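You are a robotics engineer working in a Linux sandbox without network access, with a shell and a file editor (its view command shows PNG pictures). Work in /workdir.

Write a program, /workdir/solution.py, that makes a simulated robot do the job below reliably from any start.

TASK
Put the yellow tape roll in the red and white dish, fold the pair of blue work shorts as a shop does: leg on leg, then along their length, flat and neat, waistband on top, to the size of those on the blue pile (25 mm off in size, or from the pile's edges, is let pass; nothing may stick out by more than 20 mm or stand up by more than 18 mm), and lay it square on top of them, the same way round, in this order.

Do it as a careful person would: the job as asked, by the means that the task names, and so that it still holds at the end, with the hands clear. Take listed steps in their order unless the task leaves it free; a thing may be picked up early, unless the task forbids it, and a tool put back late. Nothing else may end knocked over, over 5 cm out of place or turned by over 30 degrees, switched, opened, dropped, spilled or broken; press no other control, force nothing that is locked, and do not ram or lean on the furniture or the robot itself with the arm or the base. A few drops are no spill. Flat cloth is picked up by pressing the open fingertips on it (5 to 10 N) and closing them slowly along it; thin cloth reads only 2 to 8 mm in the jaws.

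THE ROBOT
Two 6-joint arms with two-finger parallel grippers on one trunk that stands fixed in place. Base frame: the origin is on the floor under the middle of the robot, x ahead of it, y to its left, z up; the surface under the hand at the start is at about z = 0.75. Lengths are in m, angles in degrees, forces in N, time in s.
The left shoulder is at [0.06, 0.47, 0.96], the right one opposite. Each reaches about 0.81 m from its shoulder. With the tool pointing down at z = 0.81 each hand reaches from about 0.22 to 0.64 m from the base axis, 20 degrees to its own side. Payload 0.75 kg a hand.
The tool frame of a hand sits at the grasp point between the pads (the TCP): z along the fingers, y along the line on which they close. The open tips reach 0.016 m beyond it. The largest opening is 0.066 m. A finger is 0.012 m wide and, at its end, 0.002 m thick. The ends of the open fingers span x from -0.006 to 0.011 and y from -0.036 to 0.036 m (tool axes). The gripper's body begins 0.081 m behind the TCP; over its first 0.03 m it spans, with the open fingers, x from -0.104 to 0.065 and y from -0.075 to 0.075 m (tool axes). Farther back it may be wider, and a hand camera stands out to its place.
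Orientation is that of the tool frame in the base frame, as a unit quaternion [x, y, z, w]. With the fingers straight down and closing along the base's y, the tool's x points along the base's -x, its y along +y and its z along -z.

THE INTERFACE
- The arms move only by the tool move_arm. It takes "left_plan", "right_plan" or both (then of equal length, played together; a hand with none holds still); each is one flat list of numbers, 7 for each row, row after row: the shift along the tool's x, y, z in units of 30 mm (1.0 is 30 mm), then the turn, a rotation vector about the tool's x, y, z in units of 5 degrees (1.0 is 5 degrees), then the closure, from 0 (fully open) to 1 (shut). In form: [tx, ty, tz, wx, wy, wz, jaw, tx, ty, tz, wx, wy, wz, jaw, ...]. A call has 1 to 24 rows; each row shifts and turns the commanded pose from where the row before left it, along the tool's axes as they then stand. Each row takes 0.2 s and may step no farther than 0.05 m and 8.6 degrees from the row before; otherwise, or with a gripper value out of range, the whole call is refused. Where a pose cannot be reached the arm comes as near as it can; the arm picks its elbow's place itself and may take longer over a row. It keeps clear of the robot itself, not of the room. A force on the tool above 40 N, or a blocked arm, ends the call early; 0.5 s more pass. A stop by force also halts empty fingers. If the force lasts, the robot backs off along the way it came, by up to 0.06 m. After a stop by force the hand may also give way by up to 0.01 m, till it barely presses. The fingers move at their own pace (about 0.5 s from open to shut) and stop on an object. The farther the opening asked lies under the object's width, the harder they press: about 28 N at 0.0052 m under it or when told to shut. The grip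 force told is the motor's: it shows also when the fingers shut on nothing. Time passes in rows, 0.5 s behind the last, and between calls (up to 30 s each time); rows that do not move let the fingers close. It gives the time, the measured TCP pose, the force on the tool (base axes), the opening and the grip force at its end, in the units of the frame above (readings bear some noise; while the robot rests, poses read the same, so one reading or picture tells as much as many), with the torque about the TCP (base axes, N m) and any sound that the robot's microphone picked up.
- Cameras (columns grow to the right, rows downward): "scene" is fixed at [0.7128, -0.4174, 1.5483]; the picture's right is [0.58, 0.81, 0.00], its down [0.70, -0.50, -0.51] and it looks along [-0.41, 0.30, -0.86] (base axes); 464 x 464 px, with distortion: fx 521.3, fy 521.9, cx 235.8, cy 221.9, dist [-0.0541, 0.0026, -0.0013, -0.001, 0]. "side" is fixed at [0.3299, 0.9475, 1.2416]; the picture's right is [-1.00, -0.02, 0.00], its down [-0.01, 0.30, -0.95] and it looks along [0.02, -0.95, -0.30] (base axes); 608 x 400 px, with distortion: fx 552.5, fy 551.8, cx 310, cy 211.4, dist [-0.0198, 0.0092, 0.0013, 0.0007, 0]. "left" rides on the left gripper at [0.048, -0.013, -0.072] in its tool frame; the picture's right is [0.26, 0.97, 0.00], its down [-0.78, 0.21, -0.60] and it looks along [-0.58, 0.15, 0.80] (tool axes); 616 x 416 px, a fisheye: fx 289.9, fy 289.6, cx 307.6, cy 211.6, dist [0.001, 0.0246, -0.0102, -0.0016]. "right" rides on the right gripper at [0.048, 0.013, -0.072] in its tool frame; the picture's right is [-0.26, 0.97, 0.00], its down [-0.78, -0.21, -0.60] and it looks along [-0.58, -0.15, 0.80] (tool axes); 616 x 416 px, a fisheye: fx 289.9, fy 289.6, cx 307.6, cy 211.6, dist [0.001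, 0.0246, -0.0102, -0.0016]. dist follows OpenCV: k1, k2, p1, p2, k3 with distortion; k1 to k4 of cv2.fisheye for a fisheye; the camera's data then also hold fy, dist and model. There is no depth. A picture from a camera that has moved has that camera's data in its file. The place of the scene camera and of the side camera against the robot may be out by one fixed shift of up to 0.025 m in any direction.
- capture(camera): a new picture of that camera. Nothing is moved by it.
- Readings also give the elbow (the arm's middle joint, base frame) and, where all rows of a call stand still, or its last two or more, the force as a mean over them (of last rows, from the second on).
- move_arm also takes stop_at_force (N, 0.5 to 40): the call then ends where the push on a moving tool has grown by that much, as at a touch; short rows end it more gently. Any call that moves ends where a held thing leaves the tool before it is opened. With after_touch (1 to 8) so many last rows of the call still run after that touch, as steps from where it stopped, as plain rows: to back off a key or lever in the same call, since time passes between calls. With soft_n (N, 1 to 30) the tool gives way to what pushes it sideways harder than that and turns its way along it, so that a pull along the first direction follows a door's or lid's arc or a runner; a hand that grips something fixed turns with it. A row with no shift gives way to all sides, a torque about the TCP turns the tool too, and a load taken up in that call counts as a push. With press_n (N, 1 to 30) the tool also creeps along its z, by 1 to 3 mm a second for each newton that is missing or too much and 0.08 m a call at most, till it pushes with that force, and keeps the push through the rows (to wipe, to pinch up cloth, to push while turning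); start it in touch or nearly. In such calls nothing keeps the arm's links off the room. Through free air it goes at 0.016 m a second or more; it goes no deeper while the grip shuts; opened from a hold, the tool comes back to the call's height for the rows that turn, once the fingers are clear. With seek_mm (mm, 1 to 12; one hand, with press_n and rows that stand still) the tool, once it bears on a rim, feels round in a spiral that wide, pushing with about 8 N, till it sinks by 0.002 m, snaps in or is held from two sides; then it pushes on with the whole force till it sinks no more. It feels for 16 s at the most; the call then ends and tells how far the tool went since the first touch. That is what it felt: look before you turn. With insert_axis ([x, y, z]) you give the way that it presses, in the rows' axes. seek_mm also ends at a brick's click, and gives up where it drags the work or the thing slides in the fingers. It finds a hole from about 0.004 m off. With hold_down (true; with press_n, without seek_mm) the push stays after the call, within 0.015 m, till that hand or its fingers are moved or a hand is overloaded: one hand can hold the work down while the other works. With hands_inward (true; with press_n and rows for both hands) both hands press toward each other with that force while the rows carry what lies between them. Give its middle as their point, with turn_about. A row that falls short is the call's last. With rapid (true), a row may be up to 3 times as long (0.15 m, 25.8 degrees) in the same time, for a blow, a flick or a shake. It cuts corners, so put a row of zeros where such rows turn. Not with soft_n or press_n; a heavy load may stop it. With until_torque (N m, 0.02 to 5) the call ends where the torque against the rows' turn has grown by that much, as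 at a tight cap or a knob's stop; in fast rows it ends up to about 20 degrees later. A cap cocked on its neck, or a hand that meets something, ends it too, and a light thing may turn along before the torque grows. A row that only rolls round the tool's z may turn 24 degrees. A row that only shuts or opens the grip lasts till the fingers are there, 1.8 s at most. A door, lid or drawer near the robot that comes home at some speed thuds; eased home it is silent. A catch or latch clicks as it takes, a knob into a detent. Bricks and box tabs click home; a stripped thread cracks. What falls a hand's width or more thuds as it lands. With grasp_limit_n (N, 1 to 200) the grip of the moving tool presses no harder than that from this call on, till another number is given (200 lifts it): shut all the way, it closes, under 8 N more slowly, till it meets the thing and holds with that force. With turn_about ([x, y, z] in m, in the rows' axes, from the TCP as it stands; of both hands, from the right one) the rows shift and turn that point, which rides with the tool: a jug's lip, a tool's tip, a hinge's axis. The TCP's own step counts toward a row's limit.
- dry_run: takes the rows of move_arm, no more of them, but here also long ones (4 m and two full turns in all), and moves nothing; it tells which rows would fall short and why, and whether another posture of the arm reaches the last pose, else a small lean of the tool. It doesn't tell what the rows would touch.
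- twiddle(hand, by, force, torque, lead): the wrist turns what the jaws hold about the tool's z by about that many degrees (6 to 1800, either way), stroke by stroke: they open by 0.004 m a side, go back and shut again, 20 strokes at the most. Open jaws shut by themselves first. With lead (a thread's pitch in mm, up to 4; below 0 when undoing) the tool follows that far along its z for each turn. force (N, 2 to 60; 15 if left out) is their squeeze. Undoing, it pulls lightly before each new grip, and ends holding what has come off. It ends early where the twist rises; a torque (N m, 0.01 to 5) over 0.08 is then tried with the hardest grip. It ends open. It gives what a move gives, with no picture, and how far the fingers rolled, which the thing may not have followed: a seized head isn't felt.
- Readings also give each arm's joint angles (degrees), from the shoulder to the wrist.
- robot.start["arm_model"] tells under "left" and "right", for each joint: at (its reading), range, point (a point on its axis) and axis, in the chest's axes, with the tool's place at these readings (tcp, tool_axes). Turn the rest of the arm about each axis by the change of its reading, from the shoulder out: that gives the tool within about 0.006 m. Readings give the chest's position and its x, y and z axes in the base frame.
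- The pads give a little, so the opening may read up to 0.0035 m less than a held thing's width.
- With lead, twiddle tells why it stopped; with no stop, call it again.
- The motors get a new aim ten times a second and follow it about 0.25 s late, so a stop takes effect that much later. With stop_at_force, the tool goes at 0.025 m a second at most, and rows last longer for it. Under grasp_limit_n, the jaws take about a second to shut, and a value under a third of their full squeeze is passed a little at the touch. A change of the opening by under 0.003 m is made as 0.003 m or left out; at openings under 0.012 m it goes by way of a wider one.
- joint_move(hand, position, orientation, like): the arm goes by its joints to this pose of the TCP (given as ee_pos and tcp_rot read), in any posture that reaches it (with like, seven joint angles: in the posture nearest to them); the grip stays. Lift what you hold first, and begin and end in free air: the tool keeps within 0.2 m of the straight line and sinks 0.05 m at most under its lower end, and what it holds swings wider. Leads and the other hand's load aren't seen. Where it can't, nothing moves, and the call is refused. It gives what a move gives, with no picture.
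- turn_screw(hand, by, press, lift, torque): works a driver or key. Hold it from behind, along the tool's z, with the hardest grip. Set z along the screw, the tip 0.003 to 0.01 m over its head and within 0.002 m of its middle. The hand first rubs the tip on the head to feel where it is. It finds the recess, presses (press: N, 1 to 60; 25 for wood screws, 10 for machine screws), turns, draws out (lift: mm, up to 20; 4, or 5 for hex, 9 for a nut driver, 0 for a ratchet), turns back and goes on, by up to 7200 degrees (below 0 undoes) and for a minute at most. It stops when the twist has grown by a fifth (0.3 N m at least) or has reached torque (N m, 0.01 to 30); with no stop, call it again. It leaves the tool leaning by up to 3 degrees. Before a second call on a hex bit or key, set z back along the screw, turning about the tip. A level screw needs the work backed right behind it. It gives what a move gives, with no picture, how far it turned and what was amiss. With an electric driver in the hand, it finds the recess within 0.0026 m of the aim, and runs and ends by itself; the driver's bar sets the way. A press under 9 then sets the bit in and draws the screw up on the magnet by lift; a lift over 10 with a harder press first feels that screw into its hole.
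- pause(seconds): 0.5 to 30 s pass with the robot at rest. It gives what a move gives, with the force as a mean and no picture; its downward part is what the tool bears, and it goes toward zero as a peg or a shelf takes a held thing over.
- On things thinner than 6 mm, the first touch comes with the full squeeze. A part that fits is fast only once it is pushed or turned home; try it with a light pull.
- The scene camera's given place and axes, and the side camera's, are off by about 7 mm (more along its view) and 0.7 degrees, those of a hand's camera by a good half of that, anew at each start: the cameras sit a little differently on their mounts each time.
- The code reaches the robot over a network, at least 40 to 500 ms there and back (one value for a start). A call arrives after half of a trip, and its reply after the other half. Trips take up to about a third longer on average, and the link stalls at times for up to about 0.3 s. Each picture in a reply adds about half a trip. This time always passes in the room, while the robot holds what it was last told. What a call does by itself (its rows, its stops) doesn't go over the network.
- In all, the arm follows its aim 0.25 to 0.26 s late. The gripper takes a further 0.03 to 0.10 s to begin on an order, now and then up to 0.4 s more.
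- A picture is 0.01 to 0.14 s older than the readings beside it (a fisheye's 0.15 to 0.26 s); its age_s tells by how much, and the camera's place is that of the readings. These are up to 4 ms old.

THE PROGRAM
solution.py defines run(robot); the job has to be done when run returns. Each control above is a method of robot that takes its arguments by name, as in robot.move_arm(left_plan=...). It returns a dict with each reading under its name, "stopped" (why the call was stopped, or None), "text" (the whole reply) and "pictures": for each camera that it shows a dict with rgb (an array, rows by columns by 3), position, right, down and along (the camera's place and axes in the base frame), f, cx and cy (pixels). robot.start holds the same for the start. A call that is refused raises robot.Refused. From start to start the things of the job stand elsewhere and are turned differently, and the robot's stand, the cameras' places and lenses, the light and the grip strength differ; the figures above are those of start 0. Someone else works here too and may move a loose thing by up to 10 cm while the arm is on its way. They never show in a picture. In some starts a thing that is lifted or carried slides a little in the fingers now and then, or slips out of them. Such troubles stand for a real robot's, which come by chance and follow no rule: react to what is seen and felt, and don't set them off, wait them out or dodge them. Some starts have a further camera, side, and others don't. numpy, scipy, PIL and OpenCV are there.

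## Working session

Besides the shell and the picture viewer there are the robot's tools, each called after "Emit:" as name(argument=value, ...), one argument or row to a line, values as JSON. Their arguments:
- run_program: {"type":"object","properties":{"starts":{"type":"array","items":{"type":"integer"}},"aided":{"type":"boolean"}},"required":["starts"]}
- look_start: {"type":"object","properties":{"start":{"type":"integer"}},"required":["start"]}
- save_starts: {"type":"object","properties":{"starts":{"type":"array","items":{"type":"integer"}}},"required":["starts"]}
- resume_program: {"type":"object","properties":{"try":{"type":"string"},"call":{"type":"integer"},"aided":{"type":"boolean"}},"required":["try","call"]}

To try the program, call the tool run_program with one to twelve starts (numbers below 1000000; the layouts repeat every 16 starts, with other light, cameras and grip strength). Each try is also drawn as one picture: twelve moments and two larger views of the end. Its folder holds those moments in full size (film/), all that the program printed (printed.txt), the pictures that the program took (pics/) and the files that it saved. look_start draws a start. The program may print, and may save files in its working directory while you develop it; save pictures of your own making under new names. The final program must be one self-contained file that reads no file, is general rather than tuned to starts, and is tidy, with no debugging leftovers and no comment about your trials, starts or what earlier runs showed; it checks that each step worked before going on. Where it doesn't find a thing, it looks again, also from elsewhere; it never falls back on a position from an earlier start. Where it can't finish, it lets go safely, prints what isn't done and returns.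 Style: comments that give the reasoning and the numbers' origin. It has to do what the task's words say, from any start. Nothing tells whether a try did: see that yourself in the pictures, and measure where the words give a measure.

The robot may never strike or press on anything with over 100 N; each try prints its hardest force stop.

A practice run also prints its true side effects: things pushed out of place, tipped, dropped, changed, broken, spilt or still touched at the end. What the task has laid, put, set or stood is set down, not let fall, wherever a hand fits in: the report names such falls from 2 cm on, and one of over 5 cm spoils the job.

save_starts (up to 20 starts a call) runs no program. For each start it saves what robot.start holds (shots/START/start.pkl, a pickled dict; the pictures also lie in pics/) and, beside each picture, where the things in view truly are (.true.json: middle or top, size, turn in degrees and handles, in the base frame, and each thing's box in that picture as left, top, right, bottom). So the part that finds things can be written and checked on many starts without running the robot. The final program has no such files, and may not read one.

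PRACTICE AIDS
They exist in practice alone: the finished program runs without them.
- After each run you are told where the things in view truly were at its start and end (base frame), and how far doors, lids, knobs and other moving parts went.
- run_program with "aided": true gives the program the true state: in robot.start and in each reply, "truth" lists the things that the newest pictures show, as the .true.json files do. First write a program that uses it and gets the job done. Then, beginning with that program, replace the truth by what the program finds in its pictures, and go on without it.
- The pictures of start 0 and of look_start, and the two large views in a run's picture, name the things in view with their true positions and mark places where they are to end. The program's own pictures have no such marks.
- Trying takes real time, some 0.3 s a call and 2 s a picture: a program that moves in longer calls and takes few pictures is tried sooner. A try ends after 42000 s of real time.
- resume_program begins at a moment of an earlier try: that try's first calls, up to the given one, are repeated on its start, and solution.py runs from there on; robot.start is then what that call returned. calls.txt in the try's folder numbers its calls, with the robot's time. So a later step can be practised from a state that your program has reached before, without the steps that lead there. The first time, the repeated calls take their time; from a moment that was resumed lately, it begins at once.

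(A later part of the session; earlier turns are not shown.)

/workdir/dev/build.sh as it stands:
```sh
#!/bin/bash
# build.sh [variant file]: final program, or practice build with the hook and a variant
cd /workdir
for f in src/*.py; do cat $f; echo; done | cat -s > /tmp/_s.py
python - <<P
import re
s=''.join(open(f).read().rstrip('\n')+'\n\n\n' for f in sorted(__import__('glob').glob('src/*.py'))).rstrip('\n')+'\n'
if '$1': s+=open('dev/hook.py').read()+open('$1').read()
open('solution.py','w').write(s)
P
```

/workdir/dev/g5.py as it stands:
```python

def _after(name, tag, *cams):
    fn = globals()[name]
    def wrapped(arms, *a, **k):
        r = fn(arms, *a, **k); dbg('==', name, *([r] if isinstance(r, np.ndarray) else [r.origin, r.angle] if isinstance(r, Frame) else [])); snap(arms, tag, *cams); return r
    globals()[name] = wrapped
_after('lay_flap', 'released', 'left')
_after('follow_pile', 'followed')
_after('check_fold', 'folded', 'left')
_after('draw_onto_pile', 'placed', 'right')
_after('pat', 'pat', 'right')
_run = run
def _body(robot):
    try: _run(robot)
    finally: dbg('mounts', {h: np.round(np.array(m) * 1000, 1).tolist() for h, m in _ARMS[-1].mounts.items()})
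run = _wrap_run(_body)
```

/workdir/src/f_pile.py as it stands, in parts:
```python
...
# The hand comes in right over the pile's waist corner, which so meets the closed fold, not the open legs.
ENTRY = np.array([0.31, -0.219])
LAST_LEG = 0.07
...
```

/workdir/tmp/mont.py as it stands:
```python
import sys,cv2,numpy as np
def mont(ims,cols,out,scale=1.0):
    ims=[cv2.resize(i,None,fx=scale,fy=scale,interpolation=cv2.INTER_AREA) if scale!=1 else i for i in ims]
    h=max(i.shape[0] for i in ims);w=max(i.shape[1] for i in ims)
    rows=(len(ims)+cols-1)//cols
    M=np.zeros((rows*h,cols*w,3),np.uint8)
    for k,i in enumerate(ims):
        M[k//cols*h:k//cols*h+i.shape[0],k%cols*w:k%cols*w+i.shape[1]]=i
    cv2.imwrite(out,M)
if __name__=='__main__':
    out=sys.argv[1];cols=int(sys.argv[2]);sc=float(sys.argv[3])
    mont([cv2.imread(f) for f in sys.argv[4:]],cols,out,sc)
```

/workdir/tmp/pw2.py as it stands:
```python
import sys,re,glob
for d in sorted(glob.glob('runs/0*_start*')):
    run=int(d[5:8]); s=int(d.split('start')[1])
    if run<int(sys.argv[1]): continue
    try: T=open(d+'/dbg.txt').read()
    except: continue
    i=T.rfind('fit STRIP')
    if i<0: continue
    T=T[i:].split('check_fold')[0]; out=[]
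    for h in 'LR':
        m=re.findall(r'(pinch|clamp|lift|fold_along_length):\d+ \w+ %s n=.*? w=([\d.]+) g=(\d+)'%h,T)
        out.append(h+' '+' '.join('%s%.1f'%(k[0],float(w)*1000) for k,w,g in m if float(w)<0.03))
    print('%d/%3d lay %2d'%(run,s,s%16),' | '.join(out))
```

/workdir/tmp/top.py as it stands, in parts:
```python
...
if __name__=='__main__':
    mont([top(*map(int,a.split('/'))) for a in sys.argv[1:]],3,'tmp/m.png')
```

```bash
cd /workdir; cat tmp/dlat.py | head -20 | cut -c1-220; python3 tmp/dlat.py 27 29 30 31 2>&1 | cut -c1-120 | head -50
```

```text
import sys,re; sys.path.insert(0,'dev')
from off import *
mm=lambda a:np.round(np.array(a)*1000).astype(int).tolist()
rows=[]
for run in map(int,sys.argv[1:]):
  for s in starts(run):
    try: L=log(run,s)
    except Exception: continue
    P=[o for o in truths(L,'folded pair of blue work shorts') if o['centre'][2]>0.77]
    D=[e for e in L if e[0].startswith('move draw_onto_pile')]
    if not D: continue
    fr=lambda o:Frame(np.array(o['centre'][:2])+turned([-0.139,0.1585],o['yaw']+90),o['yaw']+90)
    p0=fr(P[0]); moved=np.linalg.norm(np.array(P[-1]['centre'][:2])-P[0]['centre'][:2])
    pts=[(p0.to_own(np.array(e[1]['left_ee_pos'][:2])),e[1]['left_ee_pos'][2]) for e in D]
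    b=[q for q,z in pts if z>0.87 and q[0]>0.15][0]; e_=[q for q,z in pts if z<0.86 and q[0]<0.1][0]
    d=(e_-b)/np.linalg.norm(e_-b); c=np.array([0.267,-0.196])-b
    lat=-(d[0]*c[1]-d[1]*c[0])
    # shorts at the bend
    k=[e for e,(q,z) in zip(D,pts) if z>0.87 and q[0]>0.15][0]
    o=[o for o in k[1].get('truth',[]) if o['name'].startswith('pair')]
27/78 lay 14 lat -25 way 151.0 zb 896 moved 0 [[-191, -146], [-183, -222], [-34, -232], [139, -142]]
27/75 lay 11 lat -10 way 146.6 zb 895 moved 0 [[-166, -161], [-165, -221], [-7, -236], [153, -137]]
27/74 lay 10 lat -8 way 148.3 zb 890 moved 1 [[-166, -182], [-143, -243], [-22, -252], [135, -161]]
29/94 lay 14 lat -2 way 147.1 zb 901 moved 0 [[-203, -184], [-168, -215], [-11, -208], [138, -123]]
27/72 lay  8 lat 1 way 145.0 zb 892 moved 1 [[-208, -187], [-170, -226], [-18, -245], [149, -152]]
27/67 lay  3 lat 3 way 145.0 zb 894 moved 1 [[-175, -193], [-164, -222], [-38, -258], [139, -172]]
30/100 lay  4 lat 4 way 146.6 zb 896 moved 0 [[-160, -211], [-124, -248], [35, -234], [168, -115]]
31/126 lay 14 lat 6 way 144.9 zb 910 moved 0 [[-203, -150], [-189, -236], [-48, -244], [122, -152]]
31/88 lay  8 lat 7 way 144.9 zb 895 moved 0 [[-199, -188], [-154, -221], [-24, -250], [130, -173]]
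31/131 lay  3 lat 7 way 143.4 zb 894 moved 0 [[-200, -157], [-169, -231], [-55, -268], [125, -203]]
31/98 lay  2 lat 8 way 146.3 zb 896 moved 0 [[-145, -159], [-137, -235], [-33, -252], [139, -159]]
30/115 lay  3 lat 8 way 145.1 zb 893 moved 1 [[-182, -149], [-178, -222], [-4, -252], [153, -154]]
30/110 lay 14 lat 9 way 144.2 zb 909 moved 3 [[-223, -153], [-166, -208], [-36, -223], [140, -159]]
30/109 lay 13 lat 9 way 146.6 zb 897 moved 0 [[-148, -181], [-137, -228], [3, -245], [149, -152]]
31/113 lay  1 lat 9 way 145.1 zb 896 moved 0 [[-170, -168], [-137, -226], [-22, -236], [135, -158]]
31/127 lay 15 lat 9 way 146.4 zb 896 moved 4 [[-187, -137], [-197, -198], [-18, -246], [134, -165]]
30/111 lay 15 lat 9 way 145.5 zb 897 moved 1 [[-246, -158], [-176, -220], [-36, -242], [141, -154]]
31/101 lay  5 lat 9 way 146.2 zb 895 moved 48 [[-185, -215], [-134, -238], [6, -244], [156, -153]]
30/99 lay  3 lat 10 way 144.8 zb 895 moved 1 [[-176, -182], [-160, -226], [-44, -256], [136, -180]]
30/108 lay 12 lat 11 way 145.7 zb 895 moved 0 [[-174, -206], [-160, -226], [22, -226], [162, -109]]
29/79 lay 15 lat 11 way 145.1 zb 894 moved 16 [[-211, -167], [-193, -211], [-65, -250], [118, -189]]
27/77 lay 13 lat 11 way 144.8 zb 896 moved 3 [[-187, -194], [-120, -233], [-3, -237], [146, -148]]
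30/85 lay  5 lat 11 way 146.3 zb 893 moved 0 [[-165, -206], [-135, -246], [36, -226], [161, -99]]
30/124 lay 12 lat 11 way 146.2 zb 898 moved 0 [[-162, -180], [-142, -227], [11, -236], [157, -134]]
30/95 lay 15 lat 11 way 144.2 zb 898 moved 0 [[-195, -136], [-168, -212], [-25, -236], [134, -159]]
30/96 lay  0 lat 11 way 146.0 zb 894 moved 4 [[-145, -178], [-111, -251], [48, -226], [178, -101]]
27/68 lay  4 lat 12 way 144.5 zb 896 moved 1 [[-153, -165], [-133, -248], [18, -242], [164, -127]]
31/116 lay  4 lat 12 way 147.0 zb 888 moved 0 [[-177, -207], [-126, -240], [15, -245], [161, -140]]
27/69 lay  5 lat 12 way 144.1 zb 896 moved 0 [[-166, -163], [-139, -245], [21, -236], [160, -128]]
31/112 lay  0 lat 13 way 146.5 zb 894 moved 0 [[-150, -174], [-127, -242], [22, -244], [168, -135]]
31/119 lay  7 lat 13 way 147.1 zb 891 moved 0 [[-135, -221], [-100, -244], [7, -239], [154, -136]]
31/86 lay  6 lat 14 way 146.7 zb 892 moved 1 [[-164, -226], [-120, -255], [8, -236], [142, -135]]
30/103 lay  7 lat 15 way 147.3 zb 892 moved 0 [[-149, -176], [-128, -245], [21, -245], [170, -130]]
27/76 lay 12 lat 15 way 143.7 zb 894 moved 0 [[-172, -195], [-148, -236], [-3, -252], [161, -149]]
29/90 lay 10 lat 17 way 145.2 zb 894 moved 0 [[-145, -143], [-156, -229], [-38, -244], [136, -164]]
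27/70 lay  6 lat 17 way 143.7 zb 895 moved 0 [[-157, -222], [-140, -239], [6, -229], [152, -124]]
29/83 lay  3 lat 21 way 141.8 zb 895 moved 11 [[-194, -168], [-189, -212], [-21, -254], [144, -166]]
29/91 lay 11 lat 22 way 142.8 zb 895 moved 0 [[-203, -183], [-161, -223], [-9, -240], [151, -143]]
27/71 lay  7 lat 23 way 144.1 zb 896 moved 0 [[-146, -215], [-98, -249], [37, -249], [172, -138]]
29/82 lay  2 lat 26 way 141.6 zb 899 moved 0 [[-192, -178], [-172, -216], [-24, -245], [141, -164]]
31/89 lay  9 lat 29 way 145.9 zb 891 moved 1 [[-142, -154], [-134, -239], [14, -251], [168, -143]]
29/84 lay  4 lat 29 way 142.0 zb 897 moved 4 [[-183, -186], [-162, -220], [19, -241], [159, -138]]
29/97 lay  1 lat 31 way 141.5 zb 896 moved 2 [[-176, -189], [-137, -214], [-37, -238], [126, -174]]
29/93 lay 13 lat 31 way 141.3 zb 896 moved 1 [[-175, -196], [-151, -210], [-4, -236], [134, -164]]
29/92 lay 12 lat 35 way 140.4 zb 898 moved 29 [[-166, -147], [-137, -213], [7, -231], [155, -140]]
29/87 lay  7 lat 43 way 140.2 zb 894 moved 6 [[-171, -196], [-123, -229], [6, -240], [165, -141]]
29/80 lay  0 lat 43 way 139.3 zb 902 moved 0 [[-177, -184], [-130, -217], [22, -229], [164, -129]]
```

```bash
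cd /workdir; dev/build.sh; python3 dev/mock.py 0 7 9 14 2>&1 | tail -15 | cut -c1-200
```

```text
14 180s; 
approach:677 hands starts [0, 7, 9, 14] e.g. 0.05
touch:667 hands starts [0, 7, 9, 14] e.g. 0.045
touch:668 hands starts [0, 7, 9, 14] e.g. 0.049
touch:668 left platform starts [0, 7, 9, 14] e.g. [0.271 0.072 0.77 ]
touch:671 left platform starts [0, 7, 9, 14] e.g. [0.271 0.072 0.77 ]
touch:671 hands starts [0, 7, 9, 14] e.g. 0.049
pinch_fold:1062 left platform starts [0, 7, 9, 14] e.g. [0.271 0.072 0.77 ]
pinch_fold:1062 hands starts [0, 7, 9, 14] e.g. 0.049
clamp:663 left platform starts [0, 7, 9, 14] e.g. [0.271 0.072 0.77 ]
clamp:663 hands starts [0, 7, 9, 14] e.g. 0.049
lift:686 hands starts [0, 7, 9, 14] e.g. 0.039
fold_along_length:1089 hands starts [0, 7, 9, 14] e.g. 0.041
fold_along_length:1092 hands starts [0, 7, 9, 14] e.g. 0.049
fold_along_length:1094 hands starts [0, 7, 9, 14] e.g. 0.047
```

```bash
cd /workdir; sed -i 's/ENTRY = np.array(\[0.31, -0.219\])/ENTRY = np.array([0.308, -0.222])/' src/f_pile.py; grep -n "^ENTRY" src/f_pile.py; python3 - <<'E'
s=open('/workdir/dev/hook.py').read()
a="w=%.4f g=%.0f %s %s' % (s.n"
assert s.count(a)==1
E
rm -rf tmp/src_034; cp -r src tmp/src_034; dev/build.sh dev/g5.py; python3 -c "import ast;ast.parse(open('/workdir/solution.py').read())"
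```

```text
8:ENTRY = np.array([0.308, -0.222])
```

Emit:
run_program(
  starts=[142,158,174,147,163,117,133,143,132,135,102,128],
  aided=true,
)

```text
start 142: the program ran to its end; ended at 219 s after 158 calls; force stops 0; side effects: none; picture: runs/034_start142/film.png
truly, at the start (base frame, m): yellow tape roll middle [0.553, -0.302, 0.759], turned -74.0 degrees; pocket dish top [0.286, -0.391, 0.758], turned -97.0 degrees; pair of blue work shorts middle [0.461, 0.02, 0.753], its own corners (two of the hem, then the upper outer ends) [[0.223, 0.337, 0.756], [0.223, -0.297, 0.756], [0.703, -0.178, 0.757], [0.702, 0.215, 0.761]], the middle of its top edge [0.703, 0.02, 0.752], 100% lying open; red and white dish middle [0.286, -0.391, 0.767], turned -97.0 degrees
truly, at the end (base frame, m): yellow tape roll middle [0.281, -0.39, 0.767], turned -80.0 degrees; pocket dish top [0.286, -0.391, 0.758], turned -97.0 degrees; pair of blue work shorts middle [0.47, 0.558, 0.79], its own corners (two of the hem, then the upper outer ends) [[0.547, 0.373, 0.787], [0.569, 0.394, 0.789], [0.613, 0.519, 0.786], [0.603, 0.492, 0.792]], the middle of its top edge [0.601, 0.688, 0.794], 32% lying open; folded pair of blue work shorts middle [0.489, 0.53, 0.774], turned -84.0 degrees; folded pair of blue work shorts middle [0.485, 0.524, 0.758], turned -87.0 degrees; red and white dish middle [0.286, -0.391, 0.767], turned -97.0 degrees
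The tape roll is in the dish and the shorts lie folded on the pile.

start 158: the program ran to its end; ended at 232 s after 157 calls; force stops 0; side effects: none; picture: runs/034_start158/film.png
truly, at the start (base frame, m): yellow tape roll middle [0.553, -0.302, 0.759], turned -74.0 degrees; pocket dish top [0.286, -0.391, 0.758], turned -97.0 degrees; pair of blue work shorts middle [0.461, 0.02, 0.753], its own corners (two of the hem, then the upper outer ends) [[0.223, 0.337, 0.756], [0.223, -0.297, 0.756], [0.703, -0.178, 0.757], [0.702, 0.214, 0.761]], the middle of its top edge [0.703, 0.02, 0.752], 100% lying open; red and white dish middle [0.286, -0.391, 0.767], turned -97.0 degrees
truly, at the end (base frame, m): yellow tape roll middle [0.281, -0.392, 0.767], turned -80.0 degrees; pocket dish top [0.286, -0.391, 0.758], turned -97.0 degrees; pair of blue work shorts middle [0.471, 0.558, 0.79], its own corners (two of the hem, then the upper outer ends) [[0.557, 0.374, 0.794], [0.575, 0.402, 0.79], [0.625, 0.54, 0.786], [0.611, 0.5, 0.791]], the middle of its top edge [0.6, 0.694, 0.8], 32% lying open; folded pair of blue work shorts middle [0.49, 0.53, 0.774], turned -84.0 degrees; folded pair of blue work shorts middle [0.485, 0.524, 0.758], turned -87.0 degrees; red and white dish middle [0.286, -0.391, 0.767], turned -97.0 degrees
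The tape roll is in the dish and the shorts lie folded on the pile.

start 174: the program ran to its end; ended at 238 s after 187 calls; force stops 0; side effects: none; picture: runs/034_start174/film.png
truly, at the start (base frame, m): yellow tape roll middle [0.553, -0.302, 0.759], turned -74.0 degrees; pocket dish top [0.286, -0.391, 0.758], turned -97.0 degrees; pair of blue work shorts middle [0.461, 0.02, 0.753], its own corners (two of the hem, then the upper outer ends) [[0.223, 0.337, 0.756], [0.223, -0.297, 0.756], [0.703, -0.178, 0.757], [0.702, 0.215, 0.761]], the middle of its top edge [0.703, 0.02, 0.752], 100% lying open; red and white dish middle [0.286, -0.391, 0.767], turned -97.0 degrees
truly, at the end (base frame, m): yellow tape roll middle [0.279, -0.394, 0.767], turned -80.0 degrees; pocket dish top [0.286, -0.391, 0.758], turned -97.0 degrees; pair of blue work shorts middle [0.469, 0.556, 0.791], its own corners (two of the hem, then the upper outer ends) [[0.551, 0.393, 0.797], [0.568, 0.389, 0.797], [0.622, 0.531, 0.785], [0.599, 0.492, 0.795]], the middle of its top edge [0.593, 0.688, 0.798], 31% lying open; folded pair of blue work shorts middle [0.489, 0.53, 0.774], turned -84.0 degrees; folded pair of blue work shorts middle [0.484, 0.524, 0.758], turned -87.0 degrees; red and white dish middle [0.286, -0.391, 0.767], turned -97.0 degrees
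The tape roll is in the dish and the shorts lie folded on the pile.

start 147: the program ran to its end; ended at 241 s after 175 calls; force stops 0; side effects: none; picture: runs/034_start147/film.png
truly, at the start (base frame, m): yellow tape roll middle [0.534, -0.314, 0.759], turned -88.0 degrees; pocket dish top [0.308, -0.374, 0.758], turned -96.0 degrees; pair of blue work shorts middle [0.461, 0.02, 0.753], its own corners (two of the hem, then the upper outer ends) [[0.223, 0.337, 0.756], [0.223, -0.297, 0.756], [0.703, -0.178, 0.757], [0.702, 0.215, 0.761]], the middle of its top edge [0.703, 0.02, 0.752], 100% lying open; red and white dish middle [0.308, -0.374, 0.767], turned -96.0 degrees
truly, at the end (base frame, m): yellow tape roll middle [0.299, -0.376, 0.767], turned -83.0 degrees; pocket dish top [0.308, -0.374, 0.758], turned -96.0 degrees; pair of blue work shorts middle [0.383, 0.533, 0.79], its own corners (two of the hem, then the upper outer ends) [[0.447, 0.361, 0.783], [0.466, 0.364, 0.78], [0.555, 0.501, 0.782], [0.526, 0.479, 0.79]], the middle of its top edge [0.526, 0.67, 0.798], 33% lying open; folded pair of blue work shorts middle [0.394, 0.513, 0.774], turned -87.0 degrees; folded pair of blue work shorts middle [0.39, 0.506, 0.758], turned -90.0 degrees; red and white dish middle [0.308, -0.374, 0.767], turned -96.0 degrees
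The tape roll is in the dish and the shorts lie folded on the pile.

start 163: the program ran to its end; ended at 195 s after 154 calls; force stops 0; side effects: none; picture: runs/034_start163/film.png
truly, at the start (base frame, m): yellow tape roll middle [0.534, -0.314, 0.759], turned -88.0 degrees; pocket dish top [0.308, -0.374, 0.758], turned -96.0 degrees; pair of blue work shorts middle [0.461, 0.02, 0.753], its own corners (two of the hem, then the upper outer ends) [[0.223, 0.337, 0.756], [0.223, -0.297, 0.756], [0.703, -0.178, 0.757], [0.702, 0.215, 0.761]], the middle of its top edge [0.703, 0.02, 0.752], 100% lying open; red and white dish middle [0.308, -0.374, 0.767], turned -96.0 degrees
truly, at the end (base frame, m): yellow tape roll middle [0.294, -0.378, 0.767], turned -86.0 degrees; pocket dish top [0.304, -0.375, 0.758], turned -97.0 degrees; pair of blue work shorts middle [0.377, 0.537, 0.79], its own corners (two of the hem, then the upper outer ends) [[0.442, 0.366, 0.783], [0.472, 0.376, 0.788], [0.537, 0.483, 0.787], [0.524, 0.482, 0.796]], the middle of its top edge [0.527, 0.675, 0.789], 32% lying open; folded pair of blue work shorts middle [0.395, 0.512, 0.774], turned -87.0 degrees; folded pair of blue work shorts middle [0.39, 0.506, 0.758], turned -90.0 degrees; red and white dish middle [0.304, -0.375, 0.767], turned -97.0 degrees
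The tape roll is in the dish and the shorts lie folded on the pile.

start 117: the program ran to its end; ended at 224 s after 150 calls; force stops 0; side effects: none; picture: runs/034_start117/film.png
truly, at the start (base frame, m): yellow tape roll middle [0.545, -0.309, 0.759], turned -59.0 degrees; pocket dish top [0.27, -0.401, 0.758], turned -105.0 degrees; pair of blue work shorts middle [0.461, 0.02, 0.753], its own corners (two of the hem, then the upper outer ends) [[0.223, 0.337, 0.756], [0.223, -0.297, 0.756], [0.703, -0.178, 0.757], [0.702, 0.214, 0.761]], the middle of its top edge [0.703, 0.02, 0.752], 100% lying open; red and white dish middle [0.27, -0.401, 0.767], turned -105.0 degrees
truly, at the end (base frame, m): yellow tape roll middle [0.267, -0.401, 0.767], turned -56.0 degrees; pocket dish top [0.27, -0.401, 0.758], turned -105.0 degrees; pair of blue work shorts middle [0.345, 0.55, 0.79], its own corners (two of the hem, then the upper outer ends) [[0.404, 0.365, 0.766], [0.437, 0.377, 0.785], [0.503, 0.523, 0.785], [0.494, 0.507, 0.793]], the middle of its top edge [0.473, 0.701, 0.792], 33% lying open; folded pair of blue work shorts middle [0.36, 0.533, 0.774], turned -83.0 degrees; folded pair of blue work shorts middle [0.359, 0.523, 0.758], turned -86.0 degrees
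The tape roll is in the dish and the shorts lie folded on the pile.

start 133: the program ran to its end; ended at 211 s after 152 calls; force stops 0; side effects: none; picture: runs/034_start133/film.png
truly, at the start (base frame, m): yellow tape roll middle [0.545, -0.309, 0.759], turned -59.0 degrees; pocket dish top [0.271, -0.401, 0.758], turned -105.0 degrees; pair of blue work shorts middle [0.461, 0.02, 0.753], its own corners (two of the hem, then the upper outer ends) [[0.223, 0.337, 0.756], [0.223, -0.297, 0.756], [0.703, -0.178, 0.757], [0.702, 0.215, 0.761]], the middle of its top edge [0.703, 0.02, 0.752], 100% lying open; red and white dish middle [0.271, -0.401, 0.767], turned -105.0 degrees
truly, at the end (base frame, m): yellow tape roll middle [0.266, -0.401, 0.767], turned -52.0 degrees; pocket dish top [0.271, -0.401, 0.758], turned -105.0 degrees; pair of blue work shorts middle [0.353, 0.551, 0.79], its own corners (two of the hem, then the upper outer ends) [[0.417, 0.371, 0.772], [0.446, 0.377, 0.781], [0.508, 0.517, 0.785], [0.501, 0.52, 0.796]], the middle of its top edge [0.478, 0.71, 0.785], 32% lying open; folded pair of blue work shorts middle [0.364, 0.53, 0.774], turned -84.0 degrees; folded pair of blue work shorts middle [0.359, 0.523, 0.758], turned -86.0 degrees
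The tape roll is in the dish and the shorts lie folded on the pile.

start 143: the program ran to its end; ended at 204 s after 146 calls; force stops 0; side effects: none; picture: runs/034_start143/film.png
truly, at the start (base frame, m): yellow tape roll middle [0.499, -0.348, 0.759], turned -62.0 degrees; pocket dish top [0.313, -0.381, 0.758], turned -99.0 degrees; pair of blue work shorts middle [0.461, 0.02, 0.753], its own corners (two of the hem, then the upper outer ends) [[0.223, 0.337, 0.756], [0.223, -0.297, 0.756], [0.703, -0.178, 0.757], [0.702, 0.215, 0.761]], the middle of its top edge [0.703, 0.02, 0.752], 100% lying open; red and white dish middle [0.313, -0.381, 0.767], turned -99.0 degrees
truly, at the end (base frame, m): yellow tape roll middle [0.307, -0.379, 0.767], turned -57.0 degrees; pocket dish top [0.313, -0.381, 0.758], turned -99.0 degrees; pair of blue work shorts middle [0.421, 0.531, 0.79], its own corners (two of the hem, then the upper outer ends) [[0.48, 0.35, 0.77], [0.515, 0.375, 0.788], [0.584, 0.491, 0.786], [0.571, 0.474, 0.789]], the middle of its top edge [0.568, 0.665, 0.806], 33% lying open; folded pair of blue work shorts middle [0.442, 0.52, 0.774], turned -85.0 degrees; folded pair of blue work shorts middle [0.437, 0.513, 0.758], turned -88.0 degrees; red and white dish middle [0.313, -0.381, 0.767], turned -99.0 degrees
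The tape roll is in the dish and the shorts lie folded on the pile.

start 132: the program ran to its end; ended at 196 s after 150 calls; force stops 0; side effects: none; picture: runs/034_start132/film.png
truly, at the start (base frame, m): yellow tape roll middle [0.529, -0.353, 0.759], turned -111.0 degrees; pocket dish top [0.298, -0.395, 0.758], turned -80.0 degrees; pair of blue work shorts middle [0.461, 0.02, 0.753], its own corners (two of the hem, then the upper outer ends) [[0.223, 0.337, 0.756], [0.223, -0.297, 0.756], [0.703, -0.178, 0.757], [0.702, 0.214, 0.761]], the middle of its top edge [0.703, 0.02, 0.752], 100% lying open; red and white dish middle [0.298, -0.395, 0.767], turned -80.0 degrees
truly, at the end (base frame, m): yellow tape roll middle [0.289, -0.394, 0.767], turned -109.0 degrees; pocket dish top [0.298, -0.395, 0.758], turned -80.0 degrees; pair of blue work shorts middle [0.37, 0.535, 0.79], its own corners (two of the hem, then the upper outer ends) [[0.392, 0.356, 0.76], [0.443, 0.366, 0.788], [0.525, 0.484, 0.785], [0.527, 0.479, 0.798]], the middle of its top edge [0.524, 0.675, 0.793], 33% lying open; folded pair of blue work shorts middle [0.386, 0.521, 0.774], turned -89.0 degrees; folded pair of blue work shorts middle [0.381, 0.514, 0.758], turned -91.0 degrees; red and white dish middle [0.298, -0.395, 0.767], turned -80.0 degrees
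The tape roll is in the dish and the shorts lie folded on the pile.

start 135: the program ran to its end; ended at 229 s after 148 calls; force stops 0; side effects: none; picture: runs/034_start135/film.png
truly, at the start (base frame, m): yellow tape roll middle [0.46, -0.39, 0.759], turned -86.0 degrees; pocket dish top [0.28, -0.411, 0.758], turned -102.0 degrees; pair of blue work shorts middle [0.461, 0.02, 0.753], its own corners (two of the hem, then the upper outer ends) [[0.223, 0.337, 0.756], [0.223, -0.297, 0.756], [0.703, -0.178, 0.757], [0.702, 0.215, 0.761]], the middle of its top edge [0.703, 0.02, 0.752], 100% lying open; red and white dish middle [0.28, -0.411, 0.767], turned -102.0 degrees
truly, at the end (base frame, m): yellow tape roll middle [0.273, -0.411, 0.767], turned -85.0 degrees; pocket dish top [0.28, -0.411, 0.758], turned -102.0 degrees; pair of blue work shorts middle [0.329, 0.558, 0.79], its own corners (two of the hem, then the upper outer ends) [[0.362, 0.369, 0.76], [0.397, 0.396, 0.792], [0.486, 0.512, 0.785], [0.471, 0.485, 0.799]], the middle of its top edge [0.483, 0.674, 0.803], 33% lying open; folded pair of blue work shorts middle [0.353, 0.547, 0.774], turned -89.0 degrees; folded pair of blue work shorts middle [0.347, 0.541, 0.758], turned -92.0 degrees
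The tape roll is in the dish and the shorts lie folded on the pile.

start 102: the program ran to its end; ended at 213 s after 149 calls; force stops 0; side effects: none; picture: runs/034_start102/film.png
truly, at the start (base frame, m): yellow tape roll middle [0.515, -0.305, 0.759], turned -96.0 degrees; pocket dish top [0.28, -0.403, 0.758], turned -98.0 degrees; pair of blue work shorts middle [0.461, 0.02, 0.753], its own corners (two of the hem, then the upper outer ends) [[0.223, 0.337, 0.756], [0.223, -0.297, 0.756], [0.703, -0.178, 0.757], [0.702, 0.215, 0.761]], the middle of its top edge [0.703, 0.02, 0.752], 100% lying open; red and white dish middle [0.28, -0.403, 0.767], turned -98.0 degrees
truly, at the end (base frame, m): yellow tape roll middle [0.276, -0.407, 0.767], turned -97.0 degrees; pocket dish top [0.28, -0.403, 0.758], turned -98.0 degrees; pair of blue work shorts middle [0.362, 0.561, 0.79], its own corners (two of the hem, then the upper outer ends) [[0.439, 0.377, 0.785], [0.466, 0.405, 0.779], [0.513, 0.521, 0.784], [0.502, 0.502, 0.791]], the middle of its top edge [0.497, 0.695, 0.796], 33% lying open; folded pair of blue work shorts middle [0.373, 0.54, 0.774], turned -89.0 degrees; folded pair of blue work shorts middle [0.367, 0.534, 0.758], turned -92.0 degrees; red and white dish middle [0.28, -0.403, 0.767], turned -98.0 degrees
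The tape roll is in the dish and the shorts lie folded on the pile.

start 128: the program ran to its end; ended at 190 s after 146 calls; force stops 0; side effects: none; picture: runs/034_start128/film.png
truly, at the start (base frame, m): yellow tape roll middle [0.468, -0.373, 0.759], turned -129.0 degrees; pocket dish top [0.302, -0.403, 0.758], turned -93.0 degrees; pair of blue work shorts middle [0.461, 0.02, 0.753], its own corners (two of the hem, then the upper outer ends) [[0.223, 0.337, 0.756], [0.223, -0.297, 0.756], [0.703, -0.178, 0.757], [0.702, 0.214, 0.761]], the middle of its top edge [0.703, 0.02, 0.752], 100% lying open; red and white dish middle [0.302, -0.403, 0.767], turned -93.0 degrees
truly, at the end (base frame, m): yellow tape roll middle [0.293, -0.403, 0.767], turned -128.0 degrees; pocket dish top [0.302, -0.403, 0.758], turned -93.0 degrees; pair of blue work shorts middle [0.34, 0.547, 0.79], its own corners (two of the hem, then the upper outer ends) [[0.385, 0.361, 0.775], [0.417, 0.377, 0.79], [0.499, 0.497, 0.784], [0.486, 0.492, 0.801]], the middle of its top edge [0.482, 0.686, 0.792], 32% lying open; folded pair of blue work shorts middle [0.358, 0.531, 0.774], turned -88.0 degrees; folded pair of blue work shorts middle [0.352, 0.524, 0.758], turned -91.0 degrees; red and white dish middle [0.302, -0.403, 0.767], turned -93.0 degrees
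The tape roll is in the dish and the shorts lie folded on the pile.
```

```bash
cd /workdir; python3 tmp/tow3.py 34; python3 tmp/fin.py 34 | cut -c1-230; python3 tmp/pw2.py 34; for d in runs/034_*; do echo -n "$d $(grep -c 'touch:66[0-9] move L' <(sed -n '/fit STRIP/,/pinch:/p' $d/dbg.txt))  "; done
```

```text
102 pile 0.373 0.540  1 angle 2.7 (3.3) centre [7, 9] [11, 9] tcp [29, -40] res [[12,-3],[-11,4],[-11,-13],[-8,3],[18,10]] moved 
117 pile 0.364 0.530  6 angle -0.6 (1.5) centre [-5, 7] [2, 3] tcp [28, -32] res [[12,-9],[-12,7],[-8,0],[3,11],[4,-8]] moved [0, 0, 0, 6, 6, 6, 6]
128 pile 0.358 0.531  2 angle -0.1 (-0.2) centre [-2, -2] [0, -3] tcp [30, -36] res [[10,-4],[-4,-3],[-6,0],[3,2],[-3,5]] moved 
132 pile 0.386 0.521  1 angle -1.0 (-1.5) centre [0, -2] [2, -3] tcp [30, -39] res [[10,-2],[-8,-12],[0,4],[0,4],[-2,6]] moved 
133 pile 0.364 0.530  6 angle 0.3 (-0.1) centre [7, 6] [9, 6] tcp [33, -30] res [[17,2],[1,-5],[-11,8],[-5,3],[-2,-9]] moved 
135 pile 0.353 0.547  1 angle -2.3 (-2.6) centre [-7, -6] [-6, -6] tcp [34, -40] res [[8,4],[-2,-14],[-3,-17],[2,12],[-5,14]] moved 
142 pile 0.489 0.530  6 angle -2.5 (-2.9) centre [-4, 11] [-1, 12] tcp [36, -30] res [[16,-5],[-10,5],[-11,-13],[-12,8],[17,6]] moved 
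143 pile 0.442 0.519  5 angle -1.0 (-1.1) centre [-1, -5] [3, -4] tcp [25, -35] res [[3,-7],[-10,0],[0,-11],[2,5],[5,14]] moved 
147 pile 0.395 0.512  3 angle -0.1 (-0.3) centre [4, 7] [6, 8] tcp [23, -35] res [[1,-6],[-14,2],[-3,-9],[16,12],[0,0]] moved 
158 pile 0.490 0.530  6 angle 0.5 (0.3) centre [-1, 17] [2, 18] tcp [26, -29] res [[11,-4],[-11,2],[-8,-19],[-3,16],[12,5]] moved 
163 pile 0.395 0.512  3 angle -1.3 (-0.8) centre [2, 11] [3, 9] tcp [27, -32] res [[0,-7],[-11,8],[-2,-4],[0,-6],[12,9]] moved 
174 pile 0.489 0.530  6 angle -1.4 (-1.3) centre [-4, 14] [-2, 14] tcp [28, -32] res [[13,-2],[-8,8],[-16,-18],[-2,14],[13,-3]] moved 
== 102  pile moved [0, 0] 0.0 fit err [0, -1] 0.1 
   ext [[230, -295, -3], [265, 4, 11], [17, -5, 21], [6, -280, 11]] hemL,R [202, -323, 3] [230, -295, -3] waistR,L [279, -180, 2] [267, -199, 9] neck [266, -6, 14]
    releas 25/48, find_s 23/35, placed 17/37, pat 18/28, pat 18/27, pat 17/27, pat 17/25, pat 10/25, pat 9/24
== 117  pile moved [-4, 3] 1.0 fit err [-6, 6] 0.1 
   ext [[196, -323, 3], [272, 1, 3], [20, -6, 5], [-12, -270, 14]] hemL,R [162, -331, -16] [196, -323, 3] waistR,L [280, -186, 3] [269, -201, 11] neck [272, -6, 10]
    releas 24/40, find_s 15/27, placed 12/38, pat 14/27, pat 17/27, pat 17/26, pat 16/26, pat 11/26
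== 128  pile moved [0, 0] 0.0 fit err [-2, 2] 0.0 
   ext [[193, -314, 8], [271, -10, 2], [12, -10, 2], [-2, -290, -4]] hemL,R [160, -329, -7] [193, -314, 8] waistR,L [279, -197, 2] [266, -202, 19] neck [268, -8, 10]
    releas 21/34, find_s 20/28, placed 26/37, pat 26/30, pat 26/27, pat 25/27, pat 19/27
== 132  pile moved [0, 0] 0.0 fit err [4, 2] -0.4 
   ext [[193, -314, 6], [280, -7, 11], [18, -5, 15], [-6, -296, -1]] hemL,R [142, -324, -22] [193, -314, 6] waistR,L [277, -198, 3] [279, -203, 16] neck [280, -7, 11]
    releas 22/27, find_s 17/24, placed 17/35, pat 17/26, pat 18/25, pat 18/24, pat 16/25, pat 16/24
== 133  pile moved [0, 0] 0.0 fit err [-3, 6] 0.0 
   ext [[205, -319, -1], [271, 9, 3], [27, 4, 3], [13, -284, -1]] hemL,R [175, -322, -10] [205, -319, -1] waistR,L [281, -186, 3] [274, -183, 14] neck [271, 9, 3]
    releas 18/38, find_s 17/37, placed 17/38, pat 17/29, pat 18/28, pat 19/28, pat 14/28
== 135  pile moved [0, 0] 0.0 fit err [-8, -1] 1.2 
   ext [[274, -20, 8], [11, -1, 18], [-10, -299, 1], [180, -310, 10]] hemL,R [145, -337, -22] [180, -310, 10] waistR,L [271, -196, 3] [256, -223, 17] neck [271, -34, 21]
    releas 27/46, find_s 16/26, placed 19/37, pat 19/27, pat 19/25, pat 18/24, pat 17/22
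== 142  pile moved [0, 0] 0.0 fit err [0, 5] -0.5 
   ext [[204, -302, 7], [268, -2, 10], [23, 8, 15], [-15, -262, 3]] hemL,R [180, -321, 5] [204, -302, 7] waistR,L [261, -182, 4] [248, -208, 10] neck [267, -13, 12]
    releas 22/31, find_s 18/24, placed 14/40, pat 14/27, pat 15/26, pat 15/24, pat 15/23, pat 10/23
== 143  pile moved [0, 1] 0.0 fit err [0, 2] -0.1 
   ext [[199, -309, 6], [278, -18, 18], [8, -15, 19], [-10, -288, 4]] hemL,R [162, -331, -12] [199, -309, 6] waistR,L [278, -200, 4] [263, -216, 7] neck [277, -25, 24]
    releas 27/42, find_s 24/40, placed 13/35, pat 13/27, pat 12/27, pat 8/27, pat 7/26
== 147  pile moved [-1, 1] 0.0 fit err [4, 1] -0.7 
   ext [[203, -311, -2], [280, 2, 14], [11, -4, 18], [-5, -276, 9]] hemL,R [184, -313, 1] [203, -311, -2] waistR,L [299, -179, 0] [269, -199, 8] neck [279, -9, 16]
    releas 22/46, find_s 16/44, placed 11/35, pat 11/27, pat 12/27, pat 12/26, pat 8/26, pat 8/24
== 158  pile moved [0, 0] 0.0 fit err [-2, 7] -0.9 
   ext [[189, -321, 12], [268, 9, 11], [13, 9, 18], [-7, -267, 2]] hemL,R [189, -321, 12] [210, -295, 8] waistR,L [274, -163, 4] [256, -201, 9] neck [266, -7, 18]
    releas 19/39, find_s 18/24, placed 9/35, pat 10/28, pat 10/25, pat 9/25
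== 163  pile moved [0, 0] 0.0 fit err [12, 2] -1.0 
   ext [[209, -298, 6], [279, -3, 7], [9, 3, 7], [-8, -263, 8]] hemL,R [178, -307, 1] [209, -298, 6] waistR,L [279, -195, 5] [266, -195, 14] neck [279, -3, 7]
    releas 22/52, find_s 20/51, placed 18/35, pat 18/26, pat 19/26, pat 19/25, pat 20/25, pat 14/24
== 174  pile moved [0, 0] 0.0 fit err [3, 3] -0.8 
   ext [[203, -307, 15], [262, 5, 7], [17, 11, 13], [-10, -259, 5]] hemL,R [186, -301, 15] [203, -307, 15] waistR,L [271, -171, 3] [244, -208, 13] neck [259, -12, 16]
    releas 26/50, find_s 22/41, placed 15/33, pat 15/29, pat 16/30, pat 16/28, pat 17/25, pat 13/25
34/102 lay  6 L p11.2 c11.2 l7.9 f7.9 f7.2 f6.8 | R p7.9 c7.9 l7.6 f7.6 f6.5 f6.5
34/117 lay  5 L p6.7 c6.7 l6.7 f6.7 f6.3 f6.1 | R p7.4 c7.4 l7.4 f7.2 f6.3 f6.3
34/128 lay  0 L p21.6 p7.4 c7.4 l7.2 f7.2 f6.6 f6.2 | R p22.2 p7.3 c7.3 l7.2 f7.2 f6.0 f6.0
34/132 lay  4 L p7.1 c7.1 l6.8 f6.8 f6.5 f6.1 | R p8.5 c8.5 l8.2 f8.2 f6.5 f6.5
34/133 lay  5 L p6.9 c6.9 l6.7 f6.6 f6.1 f6.0 | R p8.9 c8.3 l7.6 f7.6 f6.6 f6.6
34/135 lay  7 L p12.9 c12.6 l7.8 f7.8 f6.7 f6.7 | R p7.8 c7.8 l7.8 f7.6 f6.2 f5.9
34/142 lay 14 L p11.5 c11.5 l6.3 f6.3 f6.0 f5.7 | R p6.5 c6.5 l6.0 f6.0 f5.5 f5.5
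34/143 lay 15 L p7.3 c7.3 l7.3 f7.3 f6.7 f6.4 | R p8.1 c8.1 l8.1 f8.1 f6.4 f6.4
34/147 lay  3 L p20.0 p8.0 c8.0 l7.6 f7.6 f6.8 f6.0 | R p20.4 p3.6 c3.6 l3.6 p10.0 c10.0 l6.4 f6.0 f5.6 f5.6
34/158 lay 14 L p13.5 c13.5 l6.3 f6.3 f6.3 f6.0 | R p8.1 c7.8 l7.5 f7.2 f6.0 f6.0
34/163 lay  3 L p6.4 c6.4 l6.2 f6.2 f6.2 f6.2 | R p7.6 c7.6 l7.6 f7.6 f6.2 f6.2
34/174 lay 14 L p8.0 c7.2 l7.2 f7.2 f6.4 f6.4 | R p2.8 c2.8 l2.4 p2.0 c2.0 l2.0 p7.2 c7.2 l6.8 f6.8 f4.8 f4.8
runs/034_start102 1  runs/034_start117 2  runs/034_start128 1  runs/034_start132 2  runs/034_start133 2  runs/034_start135 1  runs/034_start142 3  runs/034_start143 1  runs/034_start147 2  runs/034_start158 3  runs/034_start163 2  runs/034_start174 3  
```

```bash
cd /workdir; sed -i "s/mont(\[top(\*map(int,a.split('\/'))) for a in sys.argv\[1:\]\],3,/mont([top(*map(int,a.split('\/'))) for a in sys.argv[1:]],4,/" tmp/top.py; python3 tmp/top.py 34/102 34/117 34/128 34/132 34/133 34/135 34/142 34/143 34/147 34/158 34/163 34/174
```

```text
(no output)
```

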